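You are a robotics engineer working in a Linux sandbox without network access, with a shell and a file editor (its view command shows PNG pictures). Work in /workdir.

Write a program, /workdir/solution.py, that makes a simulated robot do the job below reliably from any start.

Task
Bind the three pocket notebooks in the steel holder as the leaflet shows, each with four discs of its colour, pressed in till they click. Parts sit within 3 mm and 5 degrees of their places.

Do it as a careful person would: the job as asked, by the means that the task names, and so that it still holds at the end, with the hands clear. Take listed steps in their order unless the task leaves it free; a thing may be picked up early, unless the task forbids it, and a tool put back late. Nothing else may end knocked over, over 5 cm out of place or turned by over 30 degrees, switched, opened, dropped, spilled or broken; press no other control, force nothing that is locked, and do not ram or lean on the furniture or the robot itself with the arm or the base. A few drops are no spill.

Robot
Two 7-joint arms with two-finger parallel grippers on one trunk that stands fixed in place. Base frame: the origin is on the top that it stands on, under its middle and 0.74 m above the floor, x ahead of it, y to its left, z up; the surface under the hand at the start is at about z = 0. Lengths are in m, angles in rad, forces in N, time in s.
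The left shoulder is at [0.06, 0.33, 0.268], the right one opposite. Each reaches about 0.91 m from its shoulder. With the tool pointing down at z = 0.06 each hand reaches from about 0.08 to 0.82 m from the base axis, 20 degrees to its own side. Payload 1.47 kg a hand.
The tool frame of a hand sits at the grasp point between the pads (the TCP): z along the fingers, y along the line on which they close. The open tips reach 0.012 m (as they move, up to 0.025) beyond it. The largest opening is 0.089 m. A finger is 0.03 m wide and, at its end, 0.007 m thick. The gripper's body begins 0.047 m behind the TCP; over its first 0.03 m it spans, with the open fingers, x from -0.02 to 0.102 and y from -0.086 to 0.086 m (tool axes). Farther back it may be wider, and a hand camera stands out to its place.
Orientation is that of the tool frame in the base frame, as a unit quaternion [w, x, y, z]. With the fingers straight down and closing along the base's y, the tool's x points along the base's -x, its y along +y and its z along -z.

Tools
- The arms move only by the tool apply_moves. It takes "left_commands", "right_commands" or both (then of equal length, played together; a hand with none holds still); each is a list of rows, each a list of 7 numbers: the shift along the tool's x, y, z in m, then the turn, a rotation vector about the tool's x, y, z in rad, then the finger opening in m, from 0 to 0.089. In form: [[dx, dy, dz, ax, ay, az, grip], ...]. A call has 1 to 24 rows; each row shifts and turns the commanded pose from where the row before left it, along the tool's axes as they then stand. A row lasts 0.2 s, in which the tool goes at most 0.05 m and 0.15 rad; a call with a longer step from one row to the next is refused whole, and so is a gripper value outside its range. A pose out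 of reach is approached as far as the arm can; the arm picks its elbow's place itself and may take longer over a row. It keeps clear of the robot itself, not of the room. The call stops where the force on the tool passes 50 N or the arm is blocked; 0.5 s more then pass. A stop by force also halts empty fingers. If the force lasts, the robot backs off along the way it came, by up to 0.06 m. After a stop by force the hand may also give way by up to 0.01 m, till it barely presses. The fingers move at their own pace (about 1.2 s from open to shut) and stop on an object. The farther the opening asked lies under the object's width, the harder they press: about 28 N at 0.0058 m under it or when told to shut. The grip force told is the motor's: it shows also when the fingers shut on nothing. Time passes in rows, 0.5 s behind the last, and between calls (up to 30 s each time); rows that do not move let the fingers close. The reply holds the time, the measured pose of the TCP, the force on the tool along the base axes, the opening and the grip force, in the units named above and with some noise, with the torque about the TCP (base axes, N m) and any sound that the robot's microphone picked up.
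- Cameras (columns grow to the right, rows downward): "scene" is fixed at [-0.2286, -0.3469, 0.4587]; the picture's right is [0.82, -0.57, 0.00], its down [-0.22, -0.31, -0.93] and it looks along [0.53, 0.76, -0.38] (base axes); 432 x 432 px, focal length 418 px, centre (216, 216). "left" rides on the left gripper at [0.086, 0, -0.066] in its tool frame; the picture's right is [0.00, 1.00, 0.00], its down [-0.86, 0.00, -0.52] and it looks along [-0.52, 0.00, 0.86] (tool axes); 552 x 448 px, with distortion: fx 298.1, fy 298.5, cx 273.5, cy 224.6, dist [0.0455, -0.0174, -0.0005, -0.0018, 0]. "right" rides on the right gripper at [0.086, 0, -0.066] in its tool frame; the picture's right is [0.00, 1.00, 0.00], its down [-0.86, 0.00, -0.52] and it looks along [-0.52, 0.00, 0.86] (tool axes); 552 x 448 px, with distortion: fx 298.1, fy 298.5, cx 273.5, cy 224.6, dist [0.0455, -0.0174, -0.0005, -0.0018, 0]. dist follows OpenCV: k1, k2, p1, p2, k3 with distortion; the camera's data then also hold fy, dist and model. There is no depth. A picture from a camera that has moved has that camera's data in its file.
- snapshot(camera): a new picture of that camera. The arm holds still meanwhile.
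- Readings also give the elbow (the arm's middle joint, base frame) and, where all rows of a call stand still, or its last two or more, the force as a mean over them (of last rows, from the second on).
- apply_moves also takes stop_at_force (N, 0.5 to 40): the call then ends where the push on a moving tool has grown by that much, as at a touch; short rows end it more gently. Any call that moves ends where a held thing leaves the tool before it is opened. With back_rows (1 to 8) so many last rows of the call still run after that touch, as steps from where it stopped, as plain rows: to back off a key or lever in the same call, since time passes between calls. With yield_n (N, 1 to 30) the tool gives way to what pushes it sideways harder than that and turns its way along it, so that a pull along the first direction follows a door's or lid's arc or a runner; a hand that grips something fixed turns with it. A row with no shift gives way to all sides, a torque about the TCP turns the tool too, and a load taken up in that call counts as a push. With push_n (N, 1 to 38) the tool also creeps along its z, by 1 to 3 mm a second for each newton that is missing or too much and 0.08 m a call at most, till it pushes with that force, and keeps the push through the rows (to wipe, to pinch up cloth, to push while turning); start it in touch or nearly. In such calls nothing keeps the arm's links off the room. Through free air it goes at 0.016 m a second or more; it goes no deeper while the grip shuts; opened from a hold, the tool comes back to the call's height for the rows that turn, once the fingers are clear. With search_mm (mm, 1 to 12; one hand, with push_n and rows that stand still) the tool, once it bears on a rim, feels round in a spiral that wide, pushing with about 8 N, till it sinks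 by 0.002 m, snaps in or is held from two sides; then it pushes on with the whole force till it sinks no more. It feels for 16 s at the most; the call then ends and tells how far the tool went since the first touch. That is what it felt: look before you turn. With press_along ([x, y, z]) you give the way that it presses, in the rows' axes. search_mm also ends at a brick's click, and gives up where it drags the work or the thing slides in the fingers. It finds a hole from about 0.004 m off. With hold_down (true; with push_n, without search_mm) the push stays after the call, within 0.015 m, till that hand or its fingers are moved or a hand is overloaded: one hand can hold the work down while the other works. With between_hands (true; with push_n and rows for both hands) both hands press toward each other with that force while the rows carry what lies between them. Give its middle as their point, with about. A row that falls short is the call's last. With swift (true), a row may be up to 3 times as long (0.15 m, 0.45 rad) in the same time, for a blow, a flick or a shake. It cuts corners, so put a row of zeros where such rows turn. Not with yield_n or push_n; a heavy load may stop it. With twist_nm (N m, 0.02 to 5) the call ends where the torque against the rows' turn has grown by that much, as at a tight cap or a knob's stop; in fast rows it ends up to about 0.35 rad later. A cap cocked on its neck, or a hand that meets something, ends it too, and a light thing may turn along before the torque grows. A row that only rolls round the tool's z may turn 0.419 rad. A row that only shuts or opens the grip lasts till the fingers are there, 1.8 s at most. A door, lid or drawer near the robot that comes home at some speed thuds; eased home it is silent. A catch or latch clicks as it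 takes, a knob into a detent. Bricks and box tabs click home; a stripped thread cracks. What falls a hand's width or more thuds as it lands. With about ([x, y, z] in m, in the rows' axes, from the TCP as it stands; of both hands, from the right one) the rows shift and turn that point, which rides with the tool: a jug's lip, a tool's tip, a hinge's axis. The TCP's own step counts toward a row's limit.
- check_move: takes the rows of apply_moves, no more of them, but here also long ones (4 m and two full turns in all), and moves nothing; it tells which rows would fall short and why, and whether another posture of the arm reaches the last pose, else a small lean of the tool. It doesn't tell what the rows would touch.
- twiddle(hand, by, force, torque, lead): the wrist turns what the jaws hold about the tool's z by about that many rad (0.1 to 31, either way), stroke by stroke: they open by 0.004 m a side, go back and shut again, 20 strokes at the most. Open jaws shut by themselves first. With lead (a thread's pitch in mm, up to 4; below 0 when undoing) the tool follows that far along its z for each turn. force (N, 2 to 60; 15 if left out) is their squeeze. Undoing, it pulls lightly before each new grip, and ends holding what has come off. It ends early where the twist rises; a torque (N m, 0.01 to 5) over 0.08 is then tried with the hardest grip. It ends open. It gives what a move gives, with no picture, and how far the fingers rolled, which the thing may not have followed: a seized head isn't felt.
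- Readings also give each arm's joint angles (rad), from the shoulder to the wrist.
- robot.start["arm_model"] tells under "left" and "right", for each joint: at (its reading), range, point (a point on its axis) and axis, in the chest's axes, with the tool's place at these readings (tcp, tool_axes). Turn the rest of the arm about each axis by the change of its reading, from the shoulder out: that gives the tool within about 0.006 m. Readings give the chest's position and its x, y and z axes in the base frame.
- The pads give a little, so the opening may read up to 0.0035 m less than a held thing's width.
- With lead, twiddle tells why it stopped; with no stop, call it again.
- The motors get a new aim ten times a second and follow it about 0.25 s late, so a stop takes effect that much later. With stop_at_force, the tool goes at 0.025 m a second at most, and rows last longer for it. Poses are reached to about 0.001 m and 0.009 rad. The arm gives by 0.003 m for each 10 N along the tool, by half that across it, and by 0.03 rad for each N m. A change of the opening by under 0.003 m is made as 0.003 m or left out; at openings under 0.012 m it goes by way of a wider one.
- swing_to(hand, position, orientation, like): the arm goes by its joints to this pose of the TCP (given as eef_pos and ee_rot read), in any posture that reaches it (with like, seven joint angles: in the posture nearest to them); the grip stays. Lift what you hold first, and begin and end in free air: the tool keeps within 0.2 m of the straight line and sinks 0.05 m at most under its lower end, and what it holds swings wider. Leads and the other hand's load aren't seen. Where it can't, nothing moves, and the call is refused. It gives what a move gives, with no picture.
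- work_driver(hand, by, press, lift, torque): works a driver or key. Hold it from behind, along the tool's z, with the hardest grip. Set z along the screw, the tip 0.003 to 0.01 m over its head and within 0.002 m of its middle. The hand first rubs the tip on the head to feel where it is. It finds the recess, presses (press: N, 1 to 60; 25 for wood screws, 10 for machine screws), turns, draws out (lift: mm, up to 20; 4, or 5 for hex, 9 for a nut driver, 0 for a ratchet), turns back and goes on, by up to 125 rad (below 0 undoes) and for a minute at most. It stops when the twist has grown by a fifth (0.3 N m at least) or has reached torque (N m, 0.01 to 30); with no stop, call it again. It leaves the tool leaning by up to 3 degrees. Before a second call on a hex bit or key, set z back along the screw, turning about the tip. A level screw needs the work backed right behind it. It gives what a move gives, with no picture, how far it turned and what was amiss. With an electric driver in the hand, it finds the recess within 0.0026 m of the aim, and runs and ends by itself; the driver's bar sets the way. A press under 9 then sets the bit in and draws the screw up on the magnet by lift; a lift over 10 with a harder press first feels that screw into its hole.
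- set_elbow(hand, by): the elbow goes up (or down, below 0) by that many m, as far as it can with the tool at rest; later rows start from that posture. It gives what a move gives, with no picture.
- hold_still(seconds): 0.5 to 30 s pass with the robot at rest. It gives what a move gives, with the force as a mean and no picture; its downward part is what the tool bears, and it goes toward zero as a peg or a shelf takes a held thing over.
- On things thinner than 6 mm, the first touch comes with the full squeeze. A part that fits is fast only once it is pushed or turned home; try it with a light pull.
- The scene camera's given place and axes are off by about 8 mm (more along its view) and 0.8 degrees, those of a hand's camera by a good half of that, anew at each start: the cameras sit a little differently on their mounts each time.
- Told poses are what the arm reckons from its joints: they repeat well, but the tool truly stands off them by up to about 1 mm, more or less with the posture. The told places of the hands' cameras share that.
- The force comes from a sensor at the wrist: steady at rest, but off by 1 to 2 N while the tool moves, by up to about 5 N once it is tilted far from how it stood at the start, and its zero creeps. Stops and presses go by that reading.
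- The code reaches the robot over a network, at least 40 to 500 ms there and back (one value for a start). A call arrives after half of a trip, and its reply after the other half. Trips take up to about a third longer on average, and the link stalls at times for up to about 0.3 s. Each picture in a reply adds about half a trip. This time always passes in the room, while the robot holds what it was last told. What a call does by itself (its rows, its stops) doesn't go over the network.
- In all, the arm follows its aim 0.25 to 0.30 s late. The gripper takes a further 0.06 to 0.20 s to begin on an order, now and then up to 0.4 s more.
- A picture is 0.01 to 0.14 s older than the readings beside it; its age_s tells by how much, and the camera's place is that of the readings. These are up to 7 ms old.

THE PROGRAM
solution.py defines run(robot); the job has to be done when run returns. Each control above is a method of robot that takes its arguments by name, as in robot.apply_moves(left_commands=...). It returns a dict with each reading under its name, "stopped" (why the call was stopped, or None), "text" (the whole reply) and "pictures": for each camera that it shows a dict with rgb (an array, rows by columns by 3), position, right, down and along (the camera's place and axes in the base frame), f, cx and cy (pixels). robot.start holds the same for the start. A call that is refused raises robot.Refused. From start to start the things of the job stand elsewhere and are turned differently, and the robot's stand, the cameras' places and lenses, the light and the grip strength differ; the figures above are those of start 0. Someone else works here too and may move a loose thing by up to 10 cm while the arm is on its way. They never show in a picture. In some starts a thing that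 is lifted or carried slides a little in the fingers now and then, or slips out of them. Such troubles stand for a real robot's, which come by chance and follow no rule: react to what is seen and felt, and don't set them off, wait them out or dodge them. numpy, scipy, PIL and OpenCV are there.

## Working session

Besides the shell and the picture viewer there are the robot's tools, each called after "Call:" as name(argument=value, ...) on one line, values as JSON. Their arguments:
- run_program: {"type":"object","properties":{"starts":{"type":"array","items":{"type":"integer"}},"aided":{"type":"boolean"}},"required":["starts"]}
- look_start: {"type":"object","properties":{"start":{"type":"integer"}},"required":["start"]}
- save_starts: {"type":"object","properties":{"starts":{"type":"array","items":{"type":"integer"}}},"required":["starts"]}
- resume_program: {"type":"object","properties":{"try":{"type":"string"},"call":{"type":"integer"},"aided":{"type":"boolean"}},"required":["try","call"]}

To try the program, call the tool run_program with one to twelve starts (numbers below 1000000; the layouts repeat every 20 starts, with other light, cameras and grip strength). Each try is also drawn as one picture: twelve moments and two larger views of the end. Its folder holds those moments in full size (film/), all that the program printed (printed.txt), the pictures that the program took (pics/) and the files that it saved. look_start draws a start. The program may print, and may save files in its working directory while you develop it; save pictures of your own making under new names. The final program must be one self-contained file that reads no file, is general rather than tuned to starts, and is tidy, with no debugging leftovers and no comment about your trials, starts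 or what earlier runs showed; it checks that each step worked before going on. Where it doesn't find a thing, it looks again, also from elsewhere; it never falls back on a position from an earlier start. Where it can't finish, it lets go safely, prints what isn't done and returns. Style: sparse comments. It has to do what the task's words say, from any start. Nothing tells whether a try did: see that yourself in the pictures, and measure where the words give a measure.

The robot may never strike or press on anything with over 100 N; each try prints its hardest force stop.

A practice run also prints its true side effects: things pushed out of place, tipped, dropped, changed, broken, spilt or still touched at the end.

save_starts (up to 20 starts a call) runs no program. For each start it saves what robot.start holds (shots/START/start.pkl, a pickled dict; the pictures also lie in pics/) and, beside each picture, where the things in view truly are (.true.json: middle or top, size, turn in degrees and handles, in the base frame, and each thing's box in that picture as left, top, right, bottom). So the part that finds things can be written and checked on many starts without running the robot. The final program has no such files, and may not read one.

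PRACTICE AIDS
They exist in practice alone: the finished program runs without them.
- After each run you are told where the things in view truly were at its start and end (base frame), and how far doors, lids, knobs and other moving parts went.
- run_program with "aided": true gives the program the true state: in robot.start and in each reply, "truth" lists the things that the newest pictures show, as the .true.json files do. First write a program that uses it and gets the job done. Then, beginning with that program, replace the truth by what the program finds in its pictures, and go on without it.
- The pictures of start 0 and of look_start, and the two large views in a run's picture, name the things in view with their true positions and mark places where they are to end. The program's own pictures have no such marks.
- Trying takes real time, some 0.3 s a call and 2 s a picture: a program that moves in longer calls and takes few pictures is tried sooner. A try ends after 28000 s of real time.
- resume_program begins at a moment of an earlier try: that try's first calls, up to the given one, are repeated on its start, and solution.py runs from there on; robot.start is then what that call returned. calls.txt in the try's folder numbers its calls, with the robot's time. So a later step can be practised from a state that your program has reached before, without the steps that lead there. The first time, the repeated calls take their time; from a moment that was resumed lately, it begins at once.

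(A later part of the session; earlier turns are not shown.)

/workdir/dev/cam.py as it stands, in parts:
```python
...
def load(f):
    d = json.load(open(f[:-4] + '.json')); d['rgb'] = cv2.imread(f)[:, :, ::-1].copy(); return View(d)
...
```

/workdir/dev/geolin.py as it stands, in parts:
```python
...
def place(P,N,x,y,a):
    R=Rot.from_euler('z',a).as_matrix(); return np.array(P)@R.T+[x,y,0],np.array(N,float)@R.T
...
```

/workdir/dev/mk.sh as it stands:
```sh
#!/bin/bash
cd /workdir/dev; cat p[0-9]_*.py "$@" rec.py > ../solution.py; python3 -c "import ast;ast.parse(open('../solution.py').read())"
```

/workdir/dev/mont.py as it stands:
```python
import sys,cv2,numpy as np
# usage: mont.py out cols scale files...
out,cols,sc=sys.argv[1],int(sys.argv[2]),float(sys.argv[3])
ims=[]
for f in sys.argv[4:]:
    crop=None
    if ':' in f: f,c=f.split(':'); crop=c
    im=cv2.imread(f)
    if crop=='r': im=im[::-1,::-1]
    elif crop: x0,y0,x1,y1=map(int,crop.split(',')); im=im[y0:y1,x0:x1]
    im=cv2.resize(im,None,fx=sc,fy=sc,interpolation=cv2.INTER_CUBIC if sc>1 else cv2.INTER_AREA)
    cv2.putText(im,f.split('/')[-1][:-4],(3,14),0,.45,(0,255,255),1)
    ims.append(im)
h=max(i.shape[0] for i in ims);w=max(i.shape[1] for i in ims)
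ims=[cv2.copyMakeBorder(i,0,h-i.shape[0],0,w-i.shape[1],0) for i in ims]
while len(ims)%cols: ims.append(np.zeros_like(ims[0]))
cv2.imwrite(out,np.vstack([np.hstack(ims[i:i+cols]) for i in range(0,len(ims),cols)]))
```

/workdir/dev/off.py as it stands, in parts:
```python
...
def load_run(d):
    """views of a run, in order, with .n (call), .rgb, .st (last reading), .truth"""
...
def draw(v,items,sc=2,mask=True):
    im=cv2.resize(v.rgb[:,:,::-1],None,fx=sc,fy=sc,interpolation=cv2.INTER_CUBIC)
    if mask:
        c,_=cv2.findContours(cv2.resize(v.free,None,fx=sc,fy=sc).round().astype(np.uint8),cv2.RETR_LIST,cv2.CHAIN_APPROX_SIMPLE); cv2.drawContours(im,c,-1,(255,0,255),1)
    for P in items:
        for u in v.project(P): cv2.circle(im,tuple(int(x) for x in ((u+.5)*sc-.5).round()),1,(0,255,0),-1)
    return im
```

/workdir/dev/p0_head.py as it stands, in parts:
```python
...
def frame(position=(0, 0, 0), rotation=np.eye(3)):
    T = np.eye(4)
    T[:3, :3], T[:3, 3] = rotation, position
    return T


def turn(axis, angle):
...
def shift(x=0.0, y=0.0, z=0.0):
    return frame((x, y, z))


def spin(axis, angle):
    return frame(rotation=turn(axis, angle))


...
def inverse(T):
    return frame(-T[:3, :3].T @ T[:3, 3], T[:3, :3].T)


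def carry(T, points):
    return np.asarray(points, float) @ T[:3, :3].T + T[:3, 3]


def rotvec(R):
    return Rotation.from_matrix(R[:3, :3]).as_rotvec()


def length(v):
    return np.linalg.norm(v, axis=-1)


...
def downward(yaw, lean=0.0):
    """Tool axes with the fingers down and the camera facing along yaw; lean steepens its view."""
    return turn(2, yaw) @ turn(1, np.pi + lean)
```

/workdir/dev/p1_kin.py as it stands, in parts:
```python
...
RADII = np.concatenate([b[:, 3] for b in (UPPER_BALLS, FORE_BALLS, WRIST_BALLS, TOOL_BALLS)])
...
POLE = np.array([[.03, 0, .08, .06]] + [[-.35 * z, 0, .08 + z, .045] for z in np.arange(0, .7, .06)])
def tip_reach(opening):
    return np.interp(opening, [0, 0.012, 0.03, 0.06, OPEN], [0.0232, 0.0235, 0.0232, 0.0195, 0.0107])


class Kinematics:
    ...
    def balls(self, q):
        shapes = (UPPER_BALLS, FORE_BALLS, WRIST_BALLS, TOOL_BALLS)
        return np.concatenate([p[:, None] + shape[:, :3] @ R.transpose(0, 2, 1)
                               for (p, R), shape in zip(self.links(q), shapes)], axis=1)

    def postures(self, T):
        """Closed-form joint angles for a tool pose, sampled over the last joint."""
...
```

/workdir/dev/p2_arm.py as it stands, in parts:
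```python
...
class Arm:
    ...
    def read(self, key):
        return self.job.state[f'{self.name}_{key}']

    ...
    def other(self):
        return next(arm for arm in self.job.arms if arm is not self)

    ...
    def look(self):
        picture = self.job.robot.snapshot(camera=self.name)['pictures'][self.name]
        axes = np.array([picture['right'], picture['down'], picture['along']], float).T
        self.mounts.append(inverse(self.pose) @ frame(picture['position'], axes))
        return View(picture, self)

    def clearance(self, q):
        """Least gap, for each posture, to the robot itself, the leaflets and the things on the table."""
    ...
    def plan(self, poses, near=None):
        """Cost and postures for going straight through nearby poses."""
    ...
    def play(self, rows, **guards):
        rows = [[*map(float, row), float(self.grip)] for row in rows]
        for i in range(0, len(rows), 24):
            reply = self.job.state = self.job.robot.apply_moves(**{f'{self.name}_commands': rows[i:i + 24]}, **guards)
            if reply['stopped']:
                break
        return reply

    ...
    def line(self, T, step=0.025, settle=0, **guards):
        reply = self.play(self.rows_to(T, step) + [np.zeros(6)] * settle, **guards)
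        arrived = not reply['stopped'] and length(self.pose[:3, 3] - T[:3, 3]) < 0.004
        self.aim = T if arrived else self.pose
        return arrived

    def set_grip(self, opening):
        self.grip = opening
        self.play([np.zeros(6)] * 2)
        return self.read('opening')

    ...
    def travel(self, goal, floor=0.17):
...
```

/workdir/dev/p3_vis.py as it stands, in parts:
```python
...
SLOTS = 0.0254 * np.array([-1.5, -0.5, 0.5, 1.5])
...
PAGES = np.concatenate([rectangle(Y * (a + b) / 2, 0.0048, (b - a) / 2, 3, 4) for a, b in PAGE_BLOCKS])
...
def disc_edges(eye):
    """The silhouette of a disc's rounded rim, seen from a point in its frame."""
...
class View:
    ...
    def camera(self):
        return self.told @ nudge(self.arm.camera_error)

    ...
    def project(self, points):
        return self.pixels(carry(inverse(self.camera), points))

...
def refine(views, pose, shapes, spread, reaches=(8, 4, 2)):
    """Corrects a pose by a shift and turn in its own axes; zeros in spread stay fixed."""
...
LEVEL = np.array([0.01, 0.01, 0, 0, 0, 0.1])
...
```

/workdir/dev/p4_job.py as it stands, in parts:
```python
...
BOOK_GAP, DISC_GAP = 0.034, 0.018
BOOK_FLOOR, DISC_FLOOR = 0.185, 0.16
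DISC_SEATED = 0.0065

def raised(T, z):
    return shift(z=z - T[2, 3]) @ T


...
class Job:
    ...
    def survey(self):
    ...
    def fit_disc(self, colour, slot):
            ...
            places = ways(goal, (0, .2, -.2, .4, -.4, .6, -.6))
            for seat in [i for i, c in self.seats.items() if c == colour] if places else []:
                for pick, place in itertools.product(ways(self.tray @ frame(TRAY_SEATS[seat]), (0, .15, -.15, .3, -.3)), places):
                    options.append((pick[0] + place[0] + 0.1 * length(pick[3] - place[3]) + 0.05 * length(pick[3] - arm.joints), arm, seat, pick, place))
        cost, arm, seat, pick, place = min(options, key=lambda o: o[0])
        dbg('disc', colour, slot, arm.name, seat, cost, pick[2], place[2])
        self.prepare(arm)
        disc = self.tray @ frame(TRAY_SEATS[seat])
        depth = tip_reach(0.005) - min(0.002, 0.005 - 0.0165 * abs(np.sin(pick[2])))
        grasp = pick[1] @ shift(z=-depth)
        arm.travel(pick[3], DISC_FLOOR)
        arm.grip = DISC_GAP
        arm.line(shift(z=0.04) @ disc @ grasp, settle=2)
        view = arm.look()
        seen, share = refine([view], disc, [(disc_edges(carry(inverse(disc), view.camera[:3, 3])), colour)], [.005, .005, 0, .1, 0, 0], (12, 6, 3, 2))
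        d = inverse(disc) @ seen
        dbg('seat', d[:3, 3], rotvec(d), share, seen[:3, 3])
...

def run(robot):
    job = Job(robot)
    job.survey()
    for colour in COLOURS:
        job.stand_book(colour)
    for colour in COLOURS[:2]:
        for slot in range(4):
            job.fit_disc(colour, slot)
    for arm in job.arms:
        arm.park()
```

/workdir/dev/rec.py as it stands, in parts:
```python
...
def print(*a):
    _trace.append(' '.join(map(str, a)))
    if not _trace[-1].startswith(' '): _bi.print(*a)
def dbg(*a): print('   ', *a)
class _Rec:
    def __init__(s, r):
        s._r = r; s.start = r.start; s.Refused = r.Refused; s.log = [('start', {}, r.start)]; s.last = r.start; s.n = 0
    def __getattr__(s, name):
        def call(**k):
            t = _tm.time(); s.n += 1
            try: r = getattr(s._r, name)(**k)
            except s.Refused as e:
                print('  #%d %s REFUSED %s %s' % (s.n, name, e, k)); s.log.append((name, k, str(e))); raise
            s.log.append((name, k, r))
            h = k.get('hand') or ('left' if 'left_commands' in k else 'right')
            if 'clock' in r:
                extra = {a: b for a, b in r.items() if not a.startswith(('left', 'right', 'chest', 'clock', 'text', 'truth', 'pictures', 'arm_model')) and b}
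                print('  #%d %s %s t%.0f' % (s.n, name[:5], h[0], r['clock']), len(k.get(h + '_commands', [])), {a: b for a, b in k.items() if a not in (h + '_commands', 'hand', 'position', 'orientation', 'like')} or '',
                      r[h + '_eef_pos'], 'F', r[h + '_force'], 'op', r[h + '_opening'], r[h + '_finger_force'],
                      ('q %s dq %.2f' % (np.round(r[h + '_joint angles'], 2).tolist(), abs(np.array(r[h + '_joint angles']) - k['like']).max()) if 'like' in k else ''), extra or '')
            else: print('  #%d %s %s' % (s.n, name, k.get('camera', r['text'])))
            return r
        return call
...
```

```bash
cd /workdir; P=runs/007_start6/pics; python3 dev/mont.py tmp/a.png 3 2.5 $P/101_left.png:190,100,360,280 $P/110_left.png:190,100,360,280 $P/136_left.png:190,100,360,280; python3 dev/mont.py tmp/b.png 3 0.8 $P/101_left.png $P/110_left.png $P/136_left.png
```

```text
(no output)
```

View /workdir/tmp/a.png

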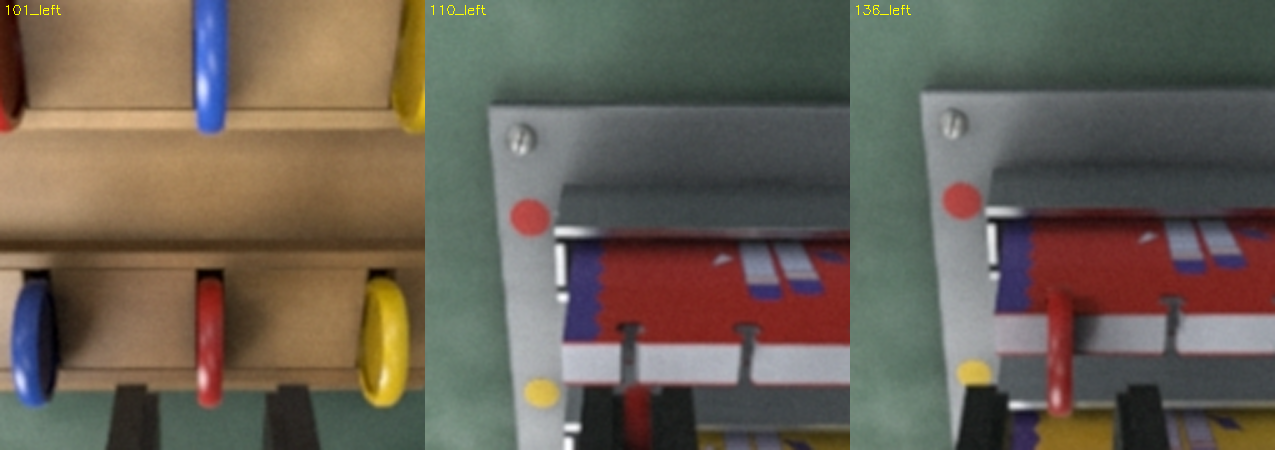

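View /workdir/tmp/b.png

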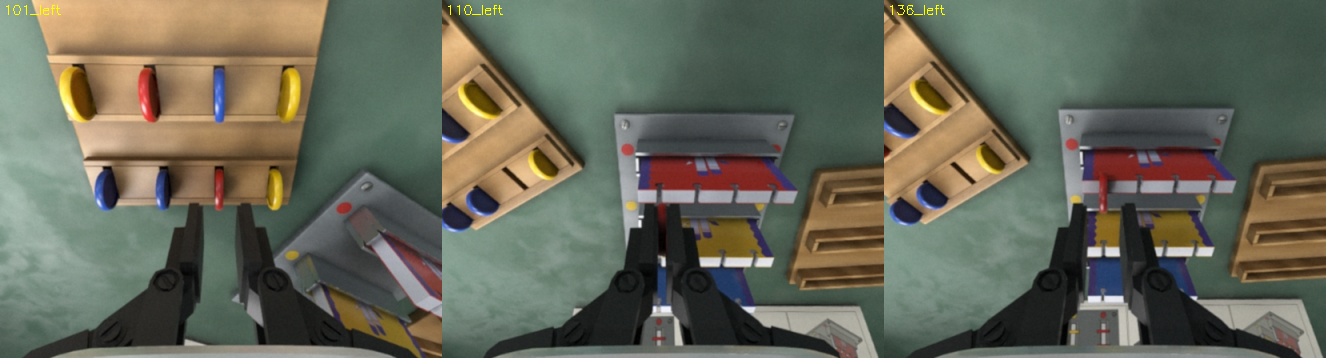

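```bash
cd /workdir
python3 - <<'E'
import pickle
log=pickle.load(open('runs/007_start6/log.pkl','rb'))
for t in log[110][2]['truth'][:30]: 
    if t.get('middle',[0,0,1])[2]>0.03: print(t)
print(log[109][2].keys())
print(len(log[109][2]['truth']), len(log[110][2]['truth']))
for n in (84,85,86,87,88): print([t for t in log[n][2]['truth'] if 'disc' in str(t) and t['middle'][2]>0.03])
E
```

```text
{'name': 'pocket notebook', 'centre': [0.222, 0.074, 0.045], 'size': [0.105, 0.011, 0.074], 'yaw': -90.0, 'tilt': 0, 'foot_top_z': [0.008, 0.082]}
{'name': 'pocket notebook', 'centre': [0.286, 0.075, 0.045], 'size': [0.105, 0.011, 0.074], 'yaw': -90.0, 'tilt': 0, 'foot_top_z': [0.008, 0.082]}
{'name': 'pocket notebook', 'centre': [0.352, 0.075, 0.045], 'size': [0.105, 0.011, 0.074], 'yaw': -90.0, 'tilt': 0, 'foot_top_z': [0.008, 0.082]}
{'name': 'binding disc', 'centre': [0.123, -0.128, 0.026], 'size': [0.005, 0.028, 0.028], 'yaw': -58.0, 'tilt': 6, 'foot_top_z': [0.011, 0.041]}
{'name': 'binding disc', 'centre': [0.183, -0.225, 0.026], 'size': [0.005, 0.028, 0.028], 'yaw': -58.0, 'tilt': 6, 'foot_top_z': [0.011, 0.041]}
{'name': 'binding disc', 'centre': [0.216, -0.161, 0.026], 'size': [0.005, 0.028, 0.028], 'yaw': -59.0, 'tilt': 6, 'foot_top_z': [0.011, 0.041]}
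{'name': 'binding disc', 'centre': [0.222, 0.036, 0.088], 'size': [0.005, 0.028, 0.028], 'yaw': -90.0, 'tilt': 5, 'foot_top_z': [0.073, 0.103]}
{'name': 'binding disc', 'centre': [0.163, -0.193, 0.026], 'size': [0.005, 0.028, 0.028], 'yaw': -58.0, 'tilt': 6, 'foot_top_z': [0.011, 0.041]}
{'name': 'binding disc', 'centre': [0.176, -0.096, 0.026], 'size': [0.005, 0.028, 0.028], 'yaw': -58.0, 'tilt': 6, 'foot_top_z': [0.011, 0.041]}
{'name': 'binding disc', 'centre': [0.236, -0.193, 0.026], 'size': [0.005, 0.028, 0.028], 'yaw': -59.0, 'tilt': 6, 'foot_top_z': [0.011, 0.041]}
{'name': 'binding disc', 'centre': [0.229, -0.063, 0.026], 'size': [0.005, 0.028, 0.028], 'yaw': -58.0, 'tilt': 6, 'foot_top_z': [0.011, 0.041]}
{'name': 'binding disc', 'centre': [0.143, -0.161, 0.026], 'size': [0.005, 0.028, 0.028], 'yaw': -58.0, 'tilt': 6, 'foot_top_z': [0.011, 0.041]}
{'name': 'binding disc', 'centre': [0.196, -0.128, 0.026], 'size': [0.005, 0.028, 0.028], 'yaw': -59.0, 'tilt': 6, 'foot_top_z': [0.011, 0.041]}
{'name': 'binding disc', 'centre': [0.269, -0.128, 0.026], 'size': [0.005, 0.028, 0.028], 'yaw': -59.0, 'tilt': 6, 'foot_top_z': [0.011, 0.041]}
{'name': 'binding disc', 'centre': [0.289, -0.161, 0.026], 'size': [0.005, 0.028, 0.028], 'yaw': -59.0, 'tilt': 6, 'foot_top_z': [0.011, 0.041]}
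{'name': 'disc rack', 'centre': [0.205, -0.145, 0.01], 'size': [0.15, 0.176, 0.019], 'yaw': -59.0, 'tilt': 0, 'foot_top_z': [0.0, 0.019]}
dict_keys(['stopped', 'text', 'clock', 'left_eef_pos', 'left_ee_rot', 'left_force', 'left_mean force', 'left_wrist_torque', 'left_opening', 'left_finger_force', 'left_joint angles', 'left_elbow', 'right_eef_pos', 'right_ee_rot', 'right_force', 'right_mean force', 'right_wrist_torque', 'right_opening', 'right_finger_force', 'right_joint angles', 'right_elbow', "left joints allow a turn about the tool's z of", 'chest position', 'chest axes', 'truth', 'pictures'])
16 16Traceback (most recent call last):
  File "<stdin>", line 7, in <module>
KeyError: 'middle'
```

```bash
cd /workdir/dev
python3 - <<'E'
s=open('p4_job.py').read()
a=s.index("        depth = tip_reach(0.005) - min(")
b=s.index("def run(robot):")
s=s[:a]+'''        grasp = pick[1] @ shift(z=-DISC_DEPTH)
        arm.travel(pick[3], DISC_FLOOR)
        arm.grip = DISC_GAP
        arm.line(shift(z=0.04) @ disc @ grasp, settle=2)
        view = arm.look()
        seen, share = refine([view], disc, [(disc_edges(carry(inverse(disc), view.camera[:3, 3])), colour)], [.005, .005, 0, 0, 0, 0], (12, 6, 3, 2))
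        d = inverse(disc) @ seen
        dbg('seat', d[:3, 3], rotvec(d), share, seen[:3, 3])
        disc = seen
        arm.line(shift(z=0.02) @ disc @ grasp)
        arm.line(disc @ grasp, 0.004, stop_at_force=8)
        arm.set_grip(0)
        self.seats[seat] = None
        held = carry(inverse(arm.pose), disc[:3, 3]) * [1, 0, 1]
        arm.line(shift(z=0.012) @ arm.aim, 0.004)
        arm.travel(place[3], DISC_FLOOR)
        arm.line(shift(z=0.026) @ goal @ place[1] @ frame(-held), settle=2)
        view = arm.look()
        book, share = refine([view], self.standing[colour], [(PAGES, 'white')], LEVEL / 4, (6, 3, 2))
        d = inverse(self.standing[colour]) @ book
        dbg('book', d[:3, 3], rotvec(d), share)
        for offset in (OFFSETS[colour][slot], np.eye(4)):
            goal = book @ shift(0, SLOTS[slot], DISC_SEATED) @ offset @ place[1] @ frame(-held)
            def where(tag):
                dbg(tag, carry(inverse(book) @ arm.pose, held) - [0, SLOTS[slot], 0], arm.read('force'), self.state.get('heard'))
            arm.line(shift(z=0.013) @ goal)
            arm.line(shift(z=-0.004) @ goal, 0.001, stop_at_force=3)
            where('touch')
            for force in (10, 16, 22):
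                reply = arm.play([np.zeros(6)] * 6, push_n=force); arm.aim = arm.pose
                where(f'push {force}')
                if reply.get('heard'):
                    break
            if reply.get('heard'):
                break
            arm.line(shift(z=0.02) @ arm.aim)
        arm.line(shift(z=0.0005) @ arm.pose)
        arm.set_grip(DISC_GAP)
        arm.line(shift(z=0.035) @ goal, settle=2)
        view = arm.look()
        disc = book @ shift(0, SLOTS[slot], DISC_SEATED)
        seen, share = refine([view], disc, [(disc_edges(carry(inverse(disc), view.camera[:3, 3])), colour)], [.003, .002, 0, .1, 0, .1], (8, 4, 2))
        d = inverse(disc) @ seen
        dbg('after', d[:3, 3], rotvec(d), share)
        dbg('truth', true_near(disc[:3, 3]), true_near(book[:3, 3] - 0.037 * Z))


DISC_DEPTH = 0.0255
OFFSETS = {'red': [shift(y=y) for y in (.001, -.0015, .002, -.003)], 'yellow': [shift(x) for x in (.0015, -.003, .0045, -.006)],
           'blue': [spin(2, .05), spin(2, -.1), spin(0, .05), spin(0, -.1)]}


'''+s[b:].replace("COLOURS[:2]","COLOURS")
s=s.replace("DISC_SEATED = 0.0065","DISC_SEATED = 0.0055")
open('p4_job.py','w').write(s)
r=open('rec.py').read()
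r=r.replace("class _Rec:","""_truth = []
def true_near(p, r=0.015):
    return [(t['name'][:4], t['centre'], t.get('yaw'), t.get('tilt')) for t in _truth if 'centre' in t and np.linalg.norm(np.subtract(t['centre'], p)) < r]
class _Rec:""").replace("            s.log.append((name, k, r))\n","            s.log.append((name, k, r)); _truth[:] = r.get('truth') or []\n")
r=r.replace("'arm_model')) and b}","'arm_model', 'stopped in')) and b}\n                if 'stopped' in extra: extra['stopped'] = extra['stopped'].split(';')[0].replace('the force on the tool changed by as much as was asked', 'touch')")
open('rec.py','w').write(r)
E
./mk.sh
```

```text
(no output)
```

Call:
run_program(starts=[6], aided=true)

```text
start 6: the program crashed; ended at 594 s after 336 calls; force stops 0; side effects: none; picture: runs/008_start6/film.png
truly, at the start (base frame, m): pocket notebook middle [0.322, 0.265, 0.049], turned -84.0 degrees; pocket notebook middle [0.387, 0.272, 0.049], turned -84.0 degrees; pocket notebook middle [0.258, 0.259, 0.049], turned -84.0 degrees; binding disc middle [0.124, -0.128, 0.026], turned -59.0 degrees; binding disc middle [0.183, -0.226, 0.026], turned -59.0 degrees; binding disc middle [0.216, -0.161, 0.026], turned -59.0 degrees; binding disc middle [0.249, -0.096, 0.026], turned -59.0 degrees; binding disc middle [0.163, -0.193, 0.026], turned -59.0 degrees; binding disc middle [0.177, -0.096, 0.026], turned -59.0 degrees; binding disc middle [0.236, -0.194, 0.026], turned -59.0 degrees; binding disc middle [0.23, -0.064, 0.026], turned -59.0 degrees; binding disc middle [0.143, -0.161, 0.026], turned -59.0 degrees; binding disc middle [0.196, -0.129, 0.026], turned -59.0 degrees; binding disc middle [0.269, -0.129, 0.026], turned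 -59.0 degrees; binding disc middle [0.289, -0.161, 0.026], turned -59.0 degrees; leaflet middle [0.571, 0.125, 0.133], turned -89.0 degrees
truly, at the end (base frame, m): pocket notebook middle [0.222, 0.074, 0.045], turned -90.0 degrees; pocket notebook middle [0.287, 0.074, 0.045], turned -90.0 degrees; pocket notebook middle [0.352, 0.075, 0.045], turned -90.0 degrees; binding disc middle [0.222, 0.062, 0.088], turned -90.0 degrees; binding disc middle [0.222, 0.112, 0.088], turned -90.0 degrees; binding disc middle [0.222, 0.087, 0.088], turned -90.0 degrees; binding disc middle [0.222, 0.036, 0.088], turned -90.0 degrees; binding disc middle [0.287, 0.113, 0.088], turned -90.0 degrees; binding disc middle [0.287, 0.062, 0.088], turned -90.0 degrees; binding disc middle [0.287, 0.087, 0.088], turned -90.0 degrees; binding disc middle [0.287, 0.036, 0.088], turned -90.0 degrees; binding disc middle [0.143, -0.161, 0.026], turned -59.0 degrees; binding disc middle [0.442, 0.048, 0.006], turned -11.0 degrees; binding disc middle [0.463, 0.017, 0.003], turned -166.0 degrees; binding disc middle [0.462, 0.045, 0.003], turned -4.0 degrees; leaflet middle [0.571, 0.125, 0.133], turned -89.0 degrees
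Traceback (most recent call last):
  File "solution.py", line 302, in swing
    self.job.state = self.job.robot.swing_to(
                     ~~~~~~~~~~~~~~~~~~~~~~~^
  File "solution.py", line 925, in call
    try: r = getattr(s._r, name)(**k)
             ~~~~~~~~~~~~~~~~~~~^^^^^
Refused: it found no way there; nothing moved

During handling of the above exception, another exception occurred:

Traceback (most recent call last):
  File "solution.py", line 943, in run
    try: _run(r)
         ~~~~^^^
  File "solution.py", line 905, in run
    job.fit_disc(colour, slot)
    ~~~~~~~~~~~~^^^^^^^^^^^^^^
  File "solution.py", line 847, in fit_disc
    arm.travel(pick[3], DISC_FLOOR)
    ~~~~~~~~~~^^^^^^^^^^^^^^^^^^^^^
  File "solution.py", line 325, in travel
    self.swing(q)
    ~~~~~~~~~~^^^
  File "solution.py", line 306, in swing
    raise Trouble(f'swing refused: {refusal}')
<run_path>.Trouble: swing refused: it found no way there; nothing moved
```

```bash
cd /workdir; sed -n '/disc red 0/,$p' runs/008_start6/trace.txt | grep -E "^    (disc|touch|push|after|truth|seat)|REFUSED|thud" | cut -c1-190
```

```text
    disc red 0 left 10 0.33524114220796486 0 0
    seat [0.002  0.0003 0.    ] [0. 0. 0.] 0.9736842105263158 [ 0.2504 -0.097   0.026 ]
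    touch [0.0004 0.0007 0.0056] [-0.1, 0.1, 1.7] None
    push 10 [ 0.0006 -0.0001  0.0051] [-0.6, 2.8, 9.2] snap
    after [ 0.0014 -0.0008  0.    ] [0.0252 0.     0.1262] 0.631578947368421
    truth [('bind', [0.222, 0.036, 0.088], -90.0, 6)] [('pock', [0.222, 0.074, 0.045], -90.0, 0)]
    disc red 1 left 3 0.4112337094518732 0 0
    seat [0.0018 0.0003 0.    ] [0. 0. 0.] 1.0 [ 0.1245 -0.1286  0.026 ]
    touch [-0.0004 -0.0016  0.0129] [-0.1, 1.1, 1.4] None
    push 10 [ 0.0003 -0.0013  0.0057] [-2.2, 8.1, 15.0] snap
    after [0.0009 0.0002 0.    ] [-0.0101 -0.      0.0089] 0.7631578947368421
    truth [('bind', [0.222, 0.062, 0.088], -90.0, 6)] [('pock', [0.222, 0.074, 0.045], -90.0, 0)]
    disc red 2 left 5 0.459627806060261 0 0
    seat [0.0006 0.0004 0.    ] [0. 0. 0.] 1.0 [ 0.2157 -0.1622  0.026 ]
    touch [0.0003 0.0014 0.0054] [-0.1, 0.1, 1.7] None
    push 10 [0.0011 0.0007 0.0049] [-0.1, 0.7, 8.4] None
    push 16 [0.0015 0.0004 0.0048] [-1.4, 4.3, 16.2] snap
    after [-0.0008  0.0002  0.    ] [-0.0122 -0.     -0.0065] 0.8157894736842105
    truth [('bind', [0.222, 0.088, 0.088], -90.0, 6)] [('pock', [0.222, 0.075, 0.045], -90.0, 0)]
    disc red 3 left 0 0.9451182368471037 -0.3 0
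    seat [0.0005 0.0002 0.    ] [0. 0. 0.] 0.8947368421052632 [ 0.1821 -0.227   0.026 ]
    touch [ 0.0005 -0.0036  0.0131] [-0.1, 0.4, 1.0] None
    push 10 [ 0.0014 -0.0048  0.0124] [-0.4, 0.6, 10.0] None
    push 16 [ 0.0027 -0.0061  0.0125] [-0.6, 0.7, 15.4] None
    push 22 [ 0.0033 -0.0078  0.0124] [-0.7, 2.4, 23.1] None
    touch [ 0.0005 -0.0001  0.0051] [0.0, 0.1, 1.1] None
    push 10 [ 0.0011 -0.001   0.0045] [-0.7, 2.3, 9.7] snap
    after [-0.0008 -0.0006  0.    ] [-0.0082 -0.     -0.007 ] 0.7368421052631579
    truth [('bind', [0.222, 0.112, 0.088], -90.0, 12)] [('pock', [0.222, 0.074, 0.045], -90.0, 0)]
    disc yellow 0 left 11 0.2827271002590319 0 0
    seat [0.0008 0.0005 0.    ] [0. 0. 0.] 0.9736842105263158 [ 0.2297 -0.065   0.026 ]
    touch [ 0.0024 -0.0008  0.0056] [-0.1, 0.1, 1.1] None
    push 10 [ 0.003  -0.0015  0.005 ] [-0.1, 1.6, 9.9] None
    push 16 [ 0.0035 -0.0017  0.0049] [-1.0, 5.3, 16.7] snap
    after [-0.0001 -0.0007  0.    ] [-0.0017 -0.     -0.0058] 0.8421052631578947
    truth [('bind', [0.287, 0.036, 0.088], -90.0, 5)] [('pock', [0.287, 0.074, 0.045], -90.0, 0)]
    disc yellow 1 left 7 0.30340846008473327 0 0
    seat [0.0005 0.0002 0.    ] [0. 0. 0.] 0.9736842105263158 [ 0.1764 -0.0974  0.026 ]
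    touch [-0.0028 -0.0003  0.0055] [-0.1, 0.3, 1.1] None
    push 10 [-0.0012 -0.0008  0.0051] [-0.7, 2.0, 8.4] None
    push 16 [-0.0007 -0.0008  0.0051] [-1.6, 5.6, 17.3] snap
    after [-0.0005  0.0001  0.    ] [ 0.0073  0.     -0.0056] 0.8421052631578947
    truth [('bind', [0.287, 0.062, 0.088], -90.0, 6)] [('pock', [0.287, 0.074, 0.045], -90.0, 0)]
    disc yellow 2 left 4 0.32853314883130424 0 0
    seat [0.0013 0.0004 0.    ] [0. 0. 0.] 0.9736842105263158 [ 0.2358 -0.1944  0.026 ]
    touch [0.0047 0.0001 0.0054] [0.5, 0.2, 0.9] None
    push 10 [ 0.0061 -0.0004  0.0051] [-0.3, 3.7, 9.5] None
    push 16 [ 0.0074 -0.0006  0.0047] [0.0, 4.2, 15.0] None
    push 22 [ 0.008  -0.001   0.0041] [0.2, 7.0, 21.3] None
    touch [ 0.0002 -0.0001  0.0054] [0.1, 0.2, 1.3] None
    push 10 [ 0.0015 -0.0004  0.0053] [-0.6, 1.9, 9.2] snap
    after [0.0001 0.0004 0.    ] [ 0.0027  0.     -0.0061] 0.868421052631579
    truth [('bind', [0.287, 0.087, 0.088], -90.0, 5)] [('pock', [0.287, 0.074, 0.045], -90.0, 0)]
    disc yellow 3 left 1 0.7911045944207171 -0.15 0
    seat [0.0006 0.0004 0.    ] [0. 0. 0.] 0.8947368421052632 [ 0.1626 -0.1943  0.026 ]
    touch [-0.0057 -0.0003  0.0056] [0.0, -0.1, 1.2] None
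    push 10 [-0.0046 -0.0008  0.005 ] [-0.7, 2.1, 9.0] None
    push 16 [-0.0034 -0.001   0.0048] [-0.8, 4.5, 15.6] None
    push 22 [-0.0028 -0.0014  0.0041] [-0.6, 7.7, 22.1] None
    touch [-0.0004 -0.0001  0.0054] [0.0, -0.1, 1.3] None
    push 10 [ 0.0016 -0.0009  0.0049] [-0.3, 1.7, 10.2] None
    push 16 [ 0.0019 -0.0009  0.0049] [-1.5, 4.7, 15.3] snap
    after [-0.0003 -0.      0.    ] [ 0.0037  0.     -0.0052] 0.868421052631579
    truth [('bind', [0.287, 0.113, 0.088], -90.0, 4)] [('pock', [0.287, 0.074, 0.045], -90.0, 0)]
    disc blue 0 left 9 0.3335647617761672 0 0
    seat [-0.0011  0.0007  0.    ] [0. 0. 0.] 0.7105263157894737 [ 0.2672 -0.1309  0.026 ]
    touch [ 0.0001 -0.0003  0.0056] [0.1, -0.1, 1.0] None
    push 10 [ 0.002  -0.0014  0.005 ] [-1.1, 2.0, 11.3] None
    push 16 [ 0.0032 -0.0019  0.0046] [-0.1, 2.8, 16.1] None
    push 22 [ 0.0051 -0.0021  0.0043] [-0.2, 4.9, 21.3] None
    touch [0.0004 0.     0.0055] [0.1, -0.3, 1.1] None
    push 10 [ 0.0016 -0.0011  0.005 ] [-0.1, 1.1, 9.4] None
    push 16 [ 0.0033 -0.002   0.0047] [-0.1, 2.0, 16.0] None
    push 22 [ 0.0048 -0.0022  0.0041] [0.1, 3.1, 21.1] None
    after [0.0062 0.0027 0.    ] [ 0.0794  0.     -0.0846] 0.21052631578947367
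    truth [] [('pock', [0.351, 0.075, 0.045], -90.0, 0)]
    disc blue 1 left 8 0.28130148608948913 0 0
    seat [-0.0011  0.0008  0.    ] [0. 0. 0.] 0.7105263157894737 [ 0.2867 -0.1633  0.026 ]
    touch [0.0001 0.0003 0.0057] [0.1, 0.0, 1.1] None
    push 10 [ 0.0018 -0.001   0.005 ] [-0.2, 1.8, 9.3] None
    push 16 [ 0.0038 -0.0015  0.0046] [0.3, 4.2, 14.9] None
    push 22 [ 0.0053 -0.0016  0.0042] [0.2, 5.1, 21.4] None
    touch [-0.0001 -0.0001  0.0056] [-0.2, -0.2, 1.0] None
    push 10 [ 0.0018 -0.0012  0.0051] [-0.4, 1.9, 9.3] None
    push 16 [ 0.0029 -0.0012  0.0047] [-0.4, 2.6, 16.2] None
    push 22 [ 0.0043 -0.0016  0.0042] [-0.2, 4.8, 21.7] None
    after [-0.0027  0.0038  0.    ] [ 0.0324  0.     -0.0525] 0.23684210526315788
    truth [] [('pock', [0.352, 0.075, 0.045], -90.0, 0)]
    disc blue 2 left 6 0.3229990234524427 0 0
    seat [-0.0015  0.0005  0.    ] [0. 0. 0.] 0.6578947368421053 [ 0.1942 -0.1307  0.026 ]
    touch [0.0006 0.0003 0.0053] [0.2, 0.0, 1.0] None
    push 10 [ 0.0025 -0.0007  0.0048] [-0.1, 2.1, 11.0] None
    push 16 [ 0.004  -0.001   0.0043] [-0.2, 2.4, 16.0] None
    push 22 [ 0.0056 -0.0012  0.0039] [-0.9, 3.4, 22.9] None
    touch [0.0004 0.0004 0.0053] [-0.1, -0.2, 1.0] None
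    push 10 [ 0.0017 -0.0003  0.0049] [-0.1, 1.2, 9.6] None
    push 16 [ 0.0034 -0.0006  0.0045] [0.1, 3.3, 15.1] None
    push 22 [ 0.0051 -0.001   0.0039] [-0.3, 3.8, 21.4] None
    after [-0.0012  0.004   0.    ] [ 0.0149 -0.     -0.0462] 0.0
    truth [] [('pock', [0.352, 0.075, 0.045], -90.0, 0)]
    disc blue 3 left 2 0.9136757558111931 0 0
  #336 swing_to REFUSED it found no way there; nothing moved {'hand': 'left', 'position': [0.1426477173581137, -0.1623280030228525, 0.1600000000000002], 'like': [1.342003109435021, 0.1706791
```

View /workdir/runs/008_start6/film.png

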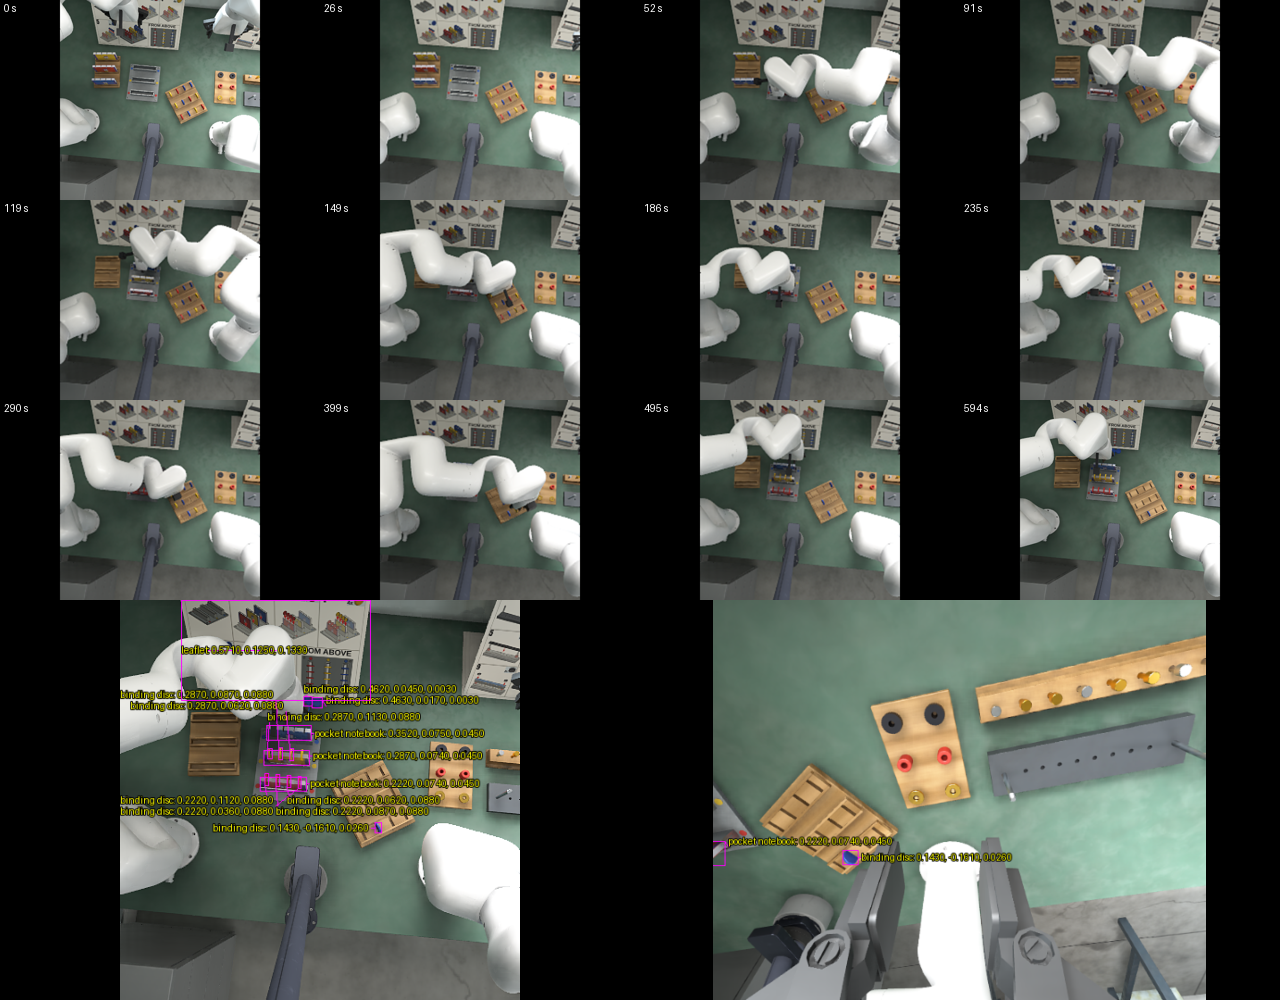

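```bash
cd /workdir/dev
cat > t1.py <<'E'
from off import *
views,arms,log=load_run('../runs/008_start6')
arms['left'].camera_error=np.array([-0.0013,0.0019,-0.0141,-0.0053,0.0074,-0.0025])
import re
tr=open('../runs/008_start6/trace.txt').read().split('\n')
ims=[]
for i,l in enumerate(tr):
    if l.startswith('    seat'):
        n=int(tr[i-1].split()[0][1:]); v=[v for v in views if v.n==n][0]
        p=np.array(l.split('[')[-1].strip(']').split(),float)
        d=frame(p,turn(2,np.radians(31)))
        im=draw(v,[carry(d,disc_edges(carry(inverse(d),v.camera[:3,3]))[:,0])],5,False)
        c=(v.project(p)*5).astype(int); ims.append(im[c[1]-180:c[1]+180,c[0]-100:c[0]+100])
cv2.imwrite('../tmp/a.png',np.vstack([np.hstack(ims[:5]+[ims[0]*0]),np.hstack(ims[5:11])]))
class R: start=log[0][2]
job=Job(R); job.state=[r for n,k,r in log if isinstance(r,dict) and 'clock' in r][-1]; job.holder=shift(.287,.075)
arm=job.arms[0]; q=np.array(log[-1][1]['like']); print(q,arm.joints)
print(arm.clearance(np.linspace(arm.joints,q,11)))
b=arm.kin.balls(q)[0]
print(b)
print('pole',(length(b[:,None]-POLE[:,:3])-POLE[:,3]).min(1)-RADII)
o=arm.other.kin.balls(arm.other.joints)[0]
print('other',(length(b[:,None]-o)-RADII).min(1)-RADII)
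print('col',length(b[:,:2]-arm.other.kin.shoulder[:2])-RADII-.052)
E
python3 t1.py
```

```text
[ 1.342   0.1707  0.0652  2.0354 -0.0138  0.9359  1.9564] [ 0.684 -0.206  0.01   2.468 -0.003  0.88  -2.44 ]
[0.0651 0.0651 0.0651 0.0651 0.0651 0.0651 0.0651 0.0651 0.0651 0.0525 0.0198]
[[ 0.06    0.3299  0.2679]
 [ 0.0639  0.3134  0.3664]
 [ 0.0677  0.2968  0.465 ]
 [ 0.0797  0.2304  0.5477]
 [ 0.0979  0.1215  0.5627]
 [ 0.1092  0.0499  0.5093]
 [ 0.1205 -0.0216  0.4559]
 [ 0.1308 -0.0873  0.407 ]
 [ 0.1426 -0.1623  0.397 ]
 [ 0.1426 -0.1623  0.337 ]
 [ 0.1426 -0.1623  0.3   ]
 [ 0.1358 -0.1665  0.255 ]
 [ 0.1581 -0.188   0.21  ]
 [ 0.1272 -0.1366  0.21  ]
 [ 0.2257 -0.1123  0.243 ]
 [ 0.194  -0.1314  0.27  ]]
pole [0.2019 0.2196 0.2488 0.1817 0.1505 0.1552 0.1339 0.1276 0.1892 0.1781 0.162  0.1477 0.1721 0.1222 0.1904 0.2033]
other [0.45   0.461  0.4619 0.356  0.2734 0.2473 0.1891 0.1087 0.0673 0.0444 0.0268 0.0198 0.0471 0.0778 0.1418 0.1147]
col [0.503  0.5065 0.515  0.4088 0.3162 0.2812 0.2023 0.126  0.08   0.085  0.077  0.0723 0.0907 0.1228 0.1937 0.1677]
```

View /workdir/tmp/a.png

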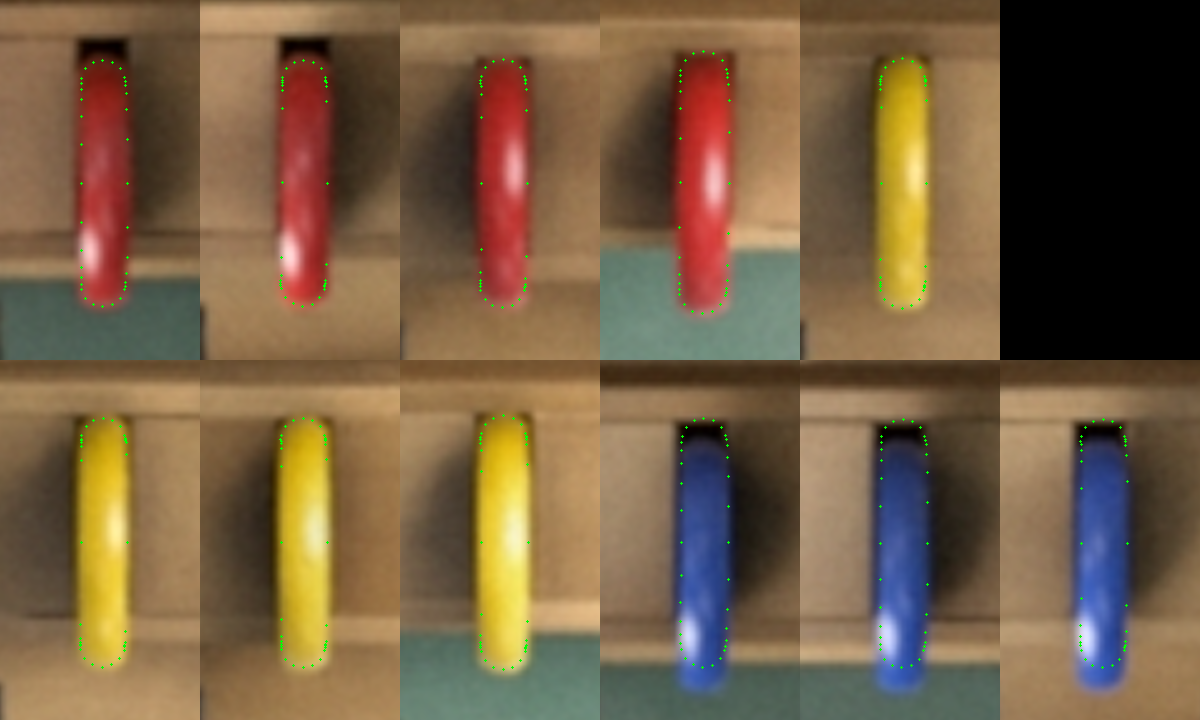

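```bash
cd /workdir/dev; cat > x_probe.py <<'E'

def run(robot):
    job = Job(robot); job.survey()
    arm = job.arms[0]; out = []
    for name, centre, angles, zs, r0 in (('own', arm.kin.shoulder, (0.0, -1.0), (0.16, 0.08), 0.26), ('other', arm.other.kin.shoulder, (1.0,), (0.16, 0.05), 0.30), ('pole', np.zeros(3), (-0.7,), (0.16, 0.05), 0.28)):
        for a, yaw, lean in itertools.product(angles, (0, np.pi / 2, np.pi), (0, .4, -.4)):
            way = turn(2, a) @ X
            T = frame([*(centre + r0 * way)[:2], 0.2], downward(a + yaw, lean))
            if (T[:3, 2] @ way) > 0.1: continue
            cost, q = arm.plan([T])
            if q is None: dbg('no plan', name, a, yaw, lean); continue
            try: arm.travel(q[0], 0.19)
            except Trouble as e: dbg('no travel', name, a, yaw, lean, e); continue
            for z in zs:
                A = raised(T, z); rows = [np.r_[(inverse(arm.aim) @ A)[:3, 3], 0, 0, 0]] + [np.r_[-0.01 * way @ T[:3, :3], 0, 0, 0]] * 23
                r = robot.check_move(left_commands=[[*map(float, x), 0.02] for x in rows])
                mine = []
                for i in range(24):
                    qs = arm.kin.postures(frame(A[:3, 3] - 0.01 * i * way, A[:3, :3]))
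                    mine.append(arm.clearance(qs).max() if len(qs) else np.nan)
                out.append((name, a, yaw, lean, z, r0, r['text'], mine))
    import pickle; pickle.dump(out, open('probe.pkl', 'wb'))
E
./mk.sh x_probe.py
```

```text
(no output)
```

Call:
run_program(starts=[6], aided=true)

```text
start 6: the program ran to its end; ended at 114 s after 93 calls; force stops 0; side effects: none; picture: runs/009_start6/film.png
truly, at the start (base frame, m): pocket notebook middle [0.322, 0.265, 0.049], turned -84.0 degrees; pocket notebook middle [0.387, 0.272, 0.049], turned -84.0 degrees; pocket notebook middle [0.258, 0.259, 0.049], turned -84.0 degrees; binding disc middle [0.124, -0.128, 0.026], turned -59.0 degrees; binding disc middle [0.183, -0.226, 0.026], turned -59.0 degrees; binding disc middle [0.216, -0.161, 0.026], turned -59.0 degrees; binding disc middle [0.249, -0.096, 0.026], turned -59.0 degrees; binding disc middle [0.163, -0.193, 0.026], turned -59.0 degrees; binding disc middle [0.177, -0.096, 0.026], turned -59.0 degrees; binding disc middle [0.236, -0.194, 0.026], turned -59.0 degrees; binding disc middle [0.23, -0.064, 0.026], turned -59.0 degrees; binding disc middle [0.143, -0.161, 0.026], turned -59.0 degrees; binding disc middle [0.196, -0.129, 0.026], turned -59.0 degrees; binding disc middle [0.269, -0.129, 0.026], turned -59.0 degrees; binding disc middle [0.289, -0.161, 0.026], turned -59.0 degrees; leaflet middle [0.571, 0.125, 0.133], turned -89.0 degrees
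truly, at the end (base frame, m): pocket notebook middle [0.322, 0.265, 0.049], turned -84.0 degrees; pocket notebook middle [0.387, 0.272, 0.049], turned -84.0 degrees; pocket notebook middle [0.258, 0.259, 0.049], turned -84.0 degrees; binding disc middle [0.124, -0.128, 0.026], turned -59.0 degrees; binding disc middle [0.183, -0.226, 0.026], turned -59.0 degrees; binding disc middle [0.216, -0.161, 0.026], turned -59.0 degrees; binding disc middle [0.249, -0.096, 0.026], turned -59.0 degrees; binding disc middle [0.163, -0.193, 0.026], turned -59.0 degrees; binding disc middle [0.177, -0.096, 0.026], turned -59.0 degrees; binding disc middle [0.236, -0.194, 0.026], turned -59.0 degrees; binding disc middle [0.23, -0.064, 0.026], turned -59.0 degrees; binding disc middle [0.143, -0.161, 0.026], turned -59.0 degrees; binding disc middle [0.196, -0.129, 0.026], turned -59.0 degrees; binding disc middle [0.269, -0.129, 0.026], turned -59.0 degrees; binding disc middle [0.289, -0.161, 0.026], turned -59.0 degrees; disc rack middle [0.205, -0.146, 0.01], turned -59.0 degrees
```

```bash
cd /workdir; grep -E "no plan|no travel" runs/009_start6/trace.txt | cut -c1-120; python3 - <<'E'
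import pickle,re
out=pickle.load(open('runs/009_start6/probe.pkl','rb'))
print(out[0][6][:1500]); print(out[-1][6][:700])
E
```

```text
    no plan pole -0.7 1.5707963267948966 0
    no plan pole -0.7 1.5707963267948966 -0.4
left hand would fall short: row 9, 10, 11, 12, 13, 14, 15, 16, 17, 18, 19, 20, 21, 22, 23, 24 (row 9: the arm would meet the robot's body; short by 0.005 m and 0.0 rad; no clear posture reaches the last pose from here)
every row is in reach
```

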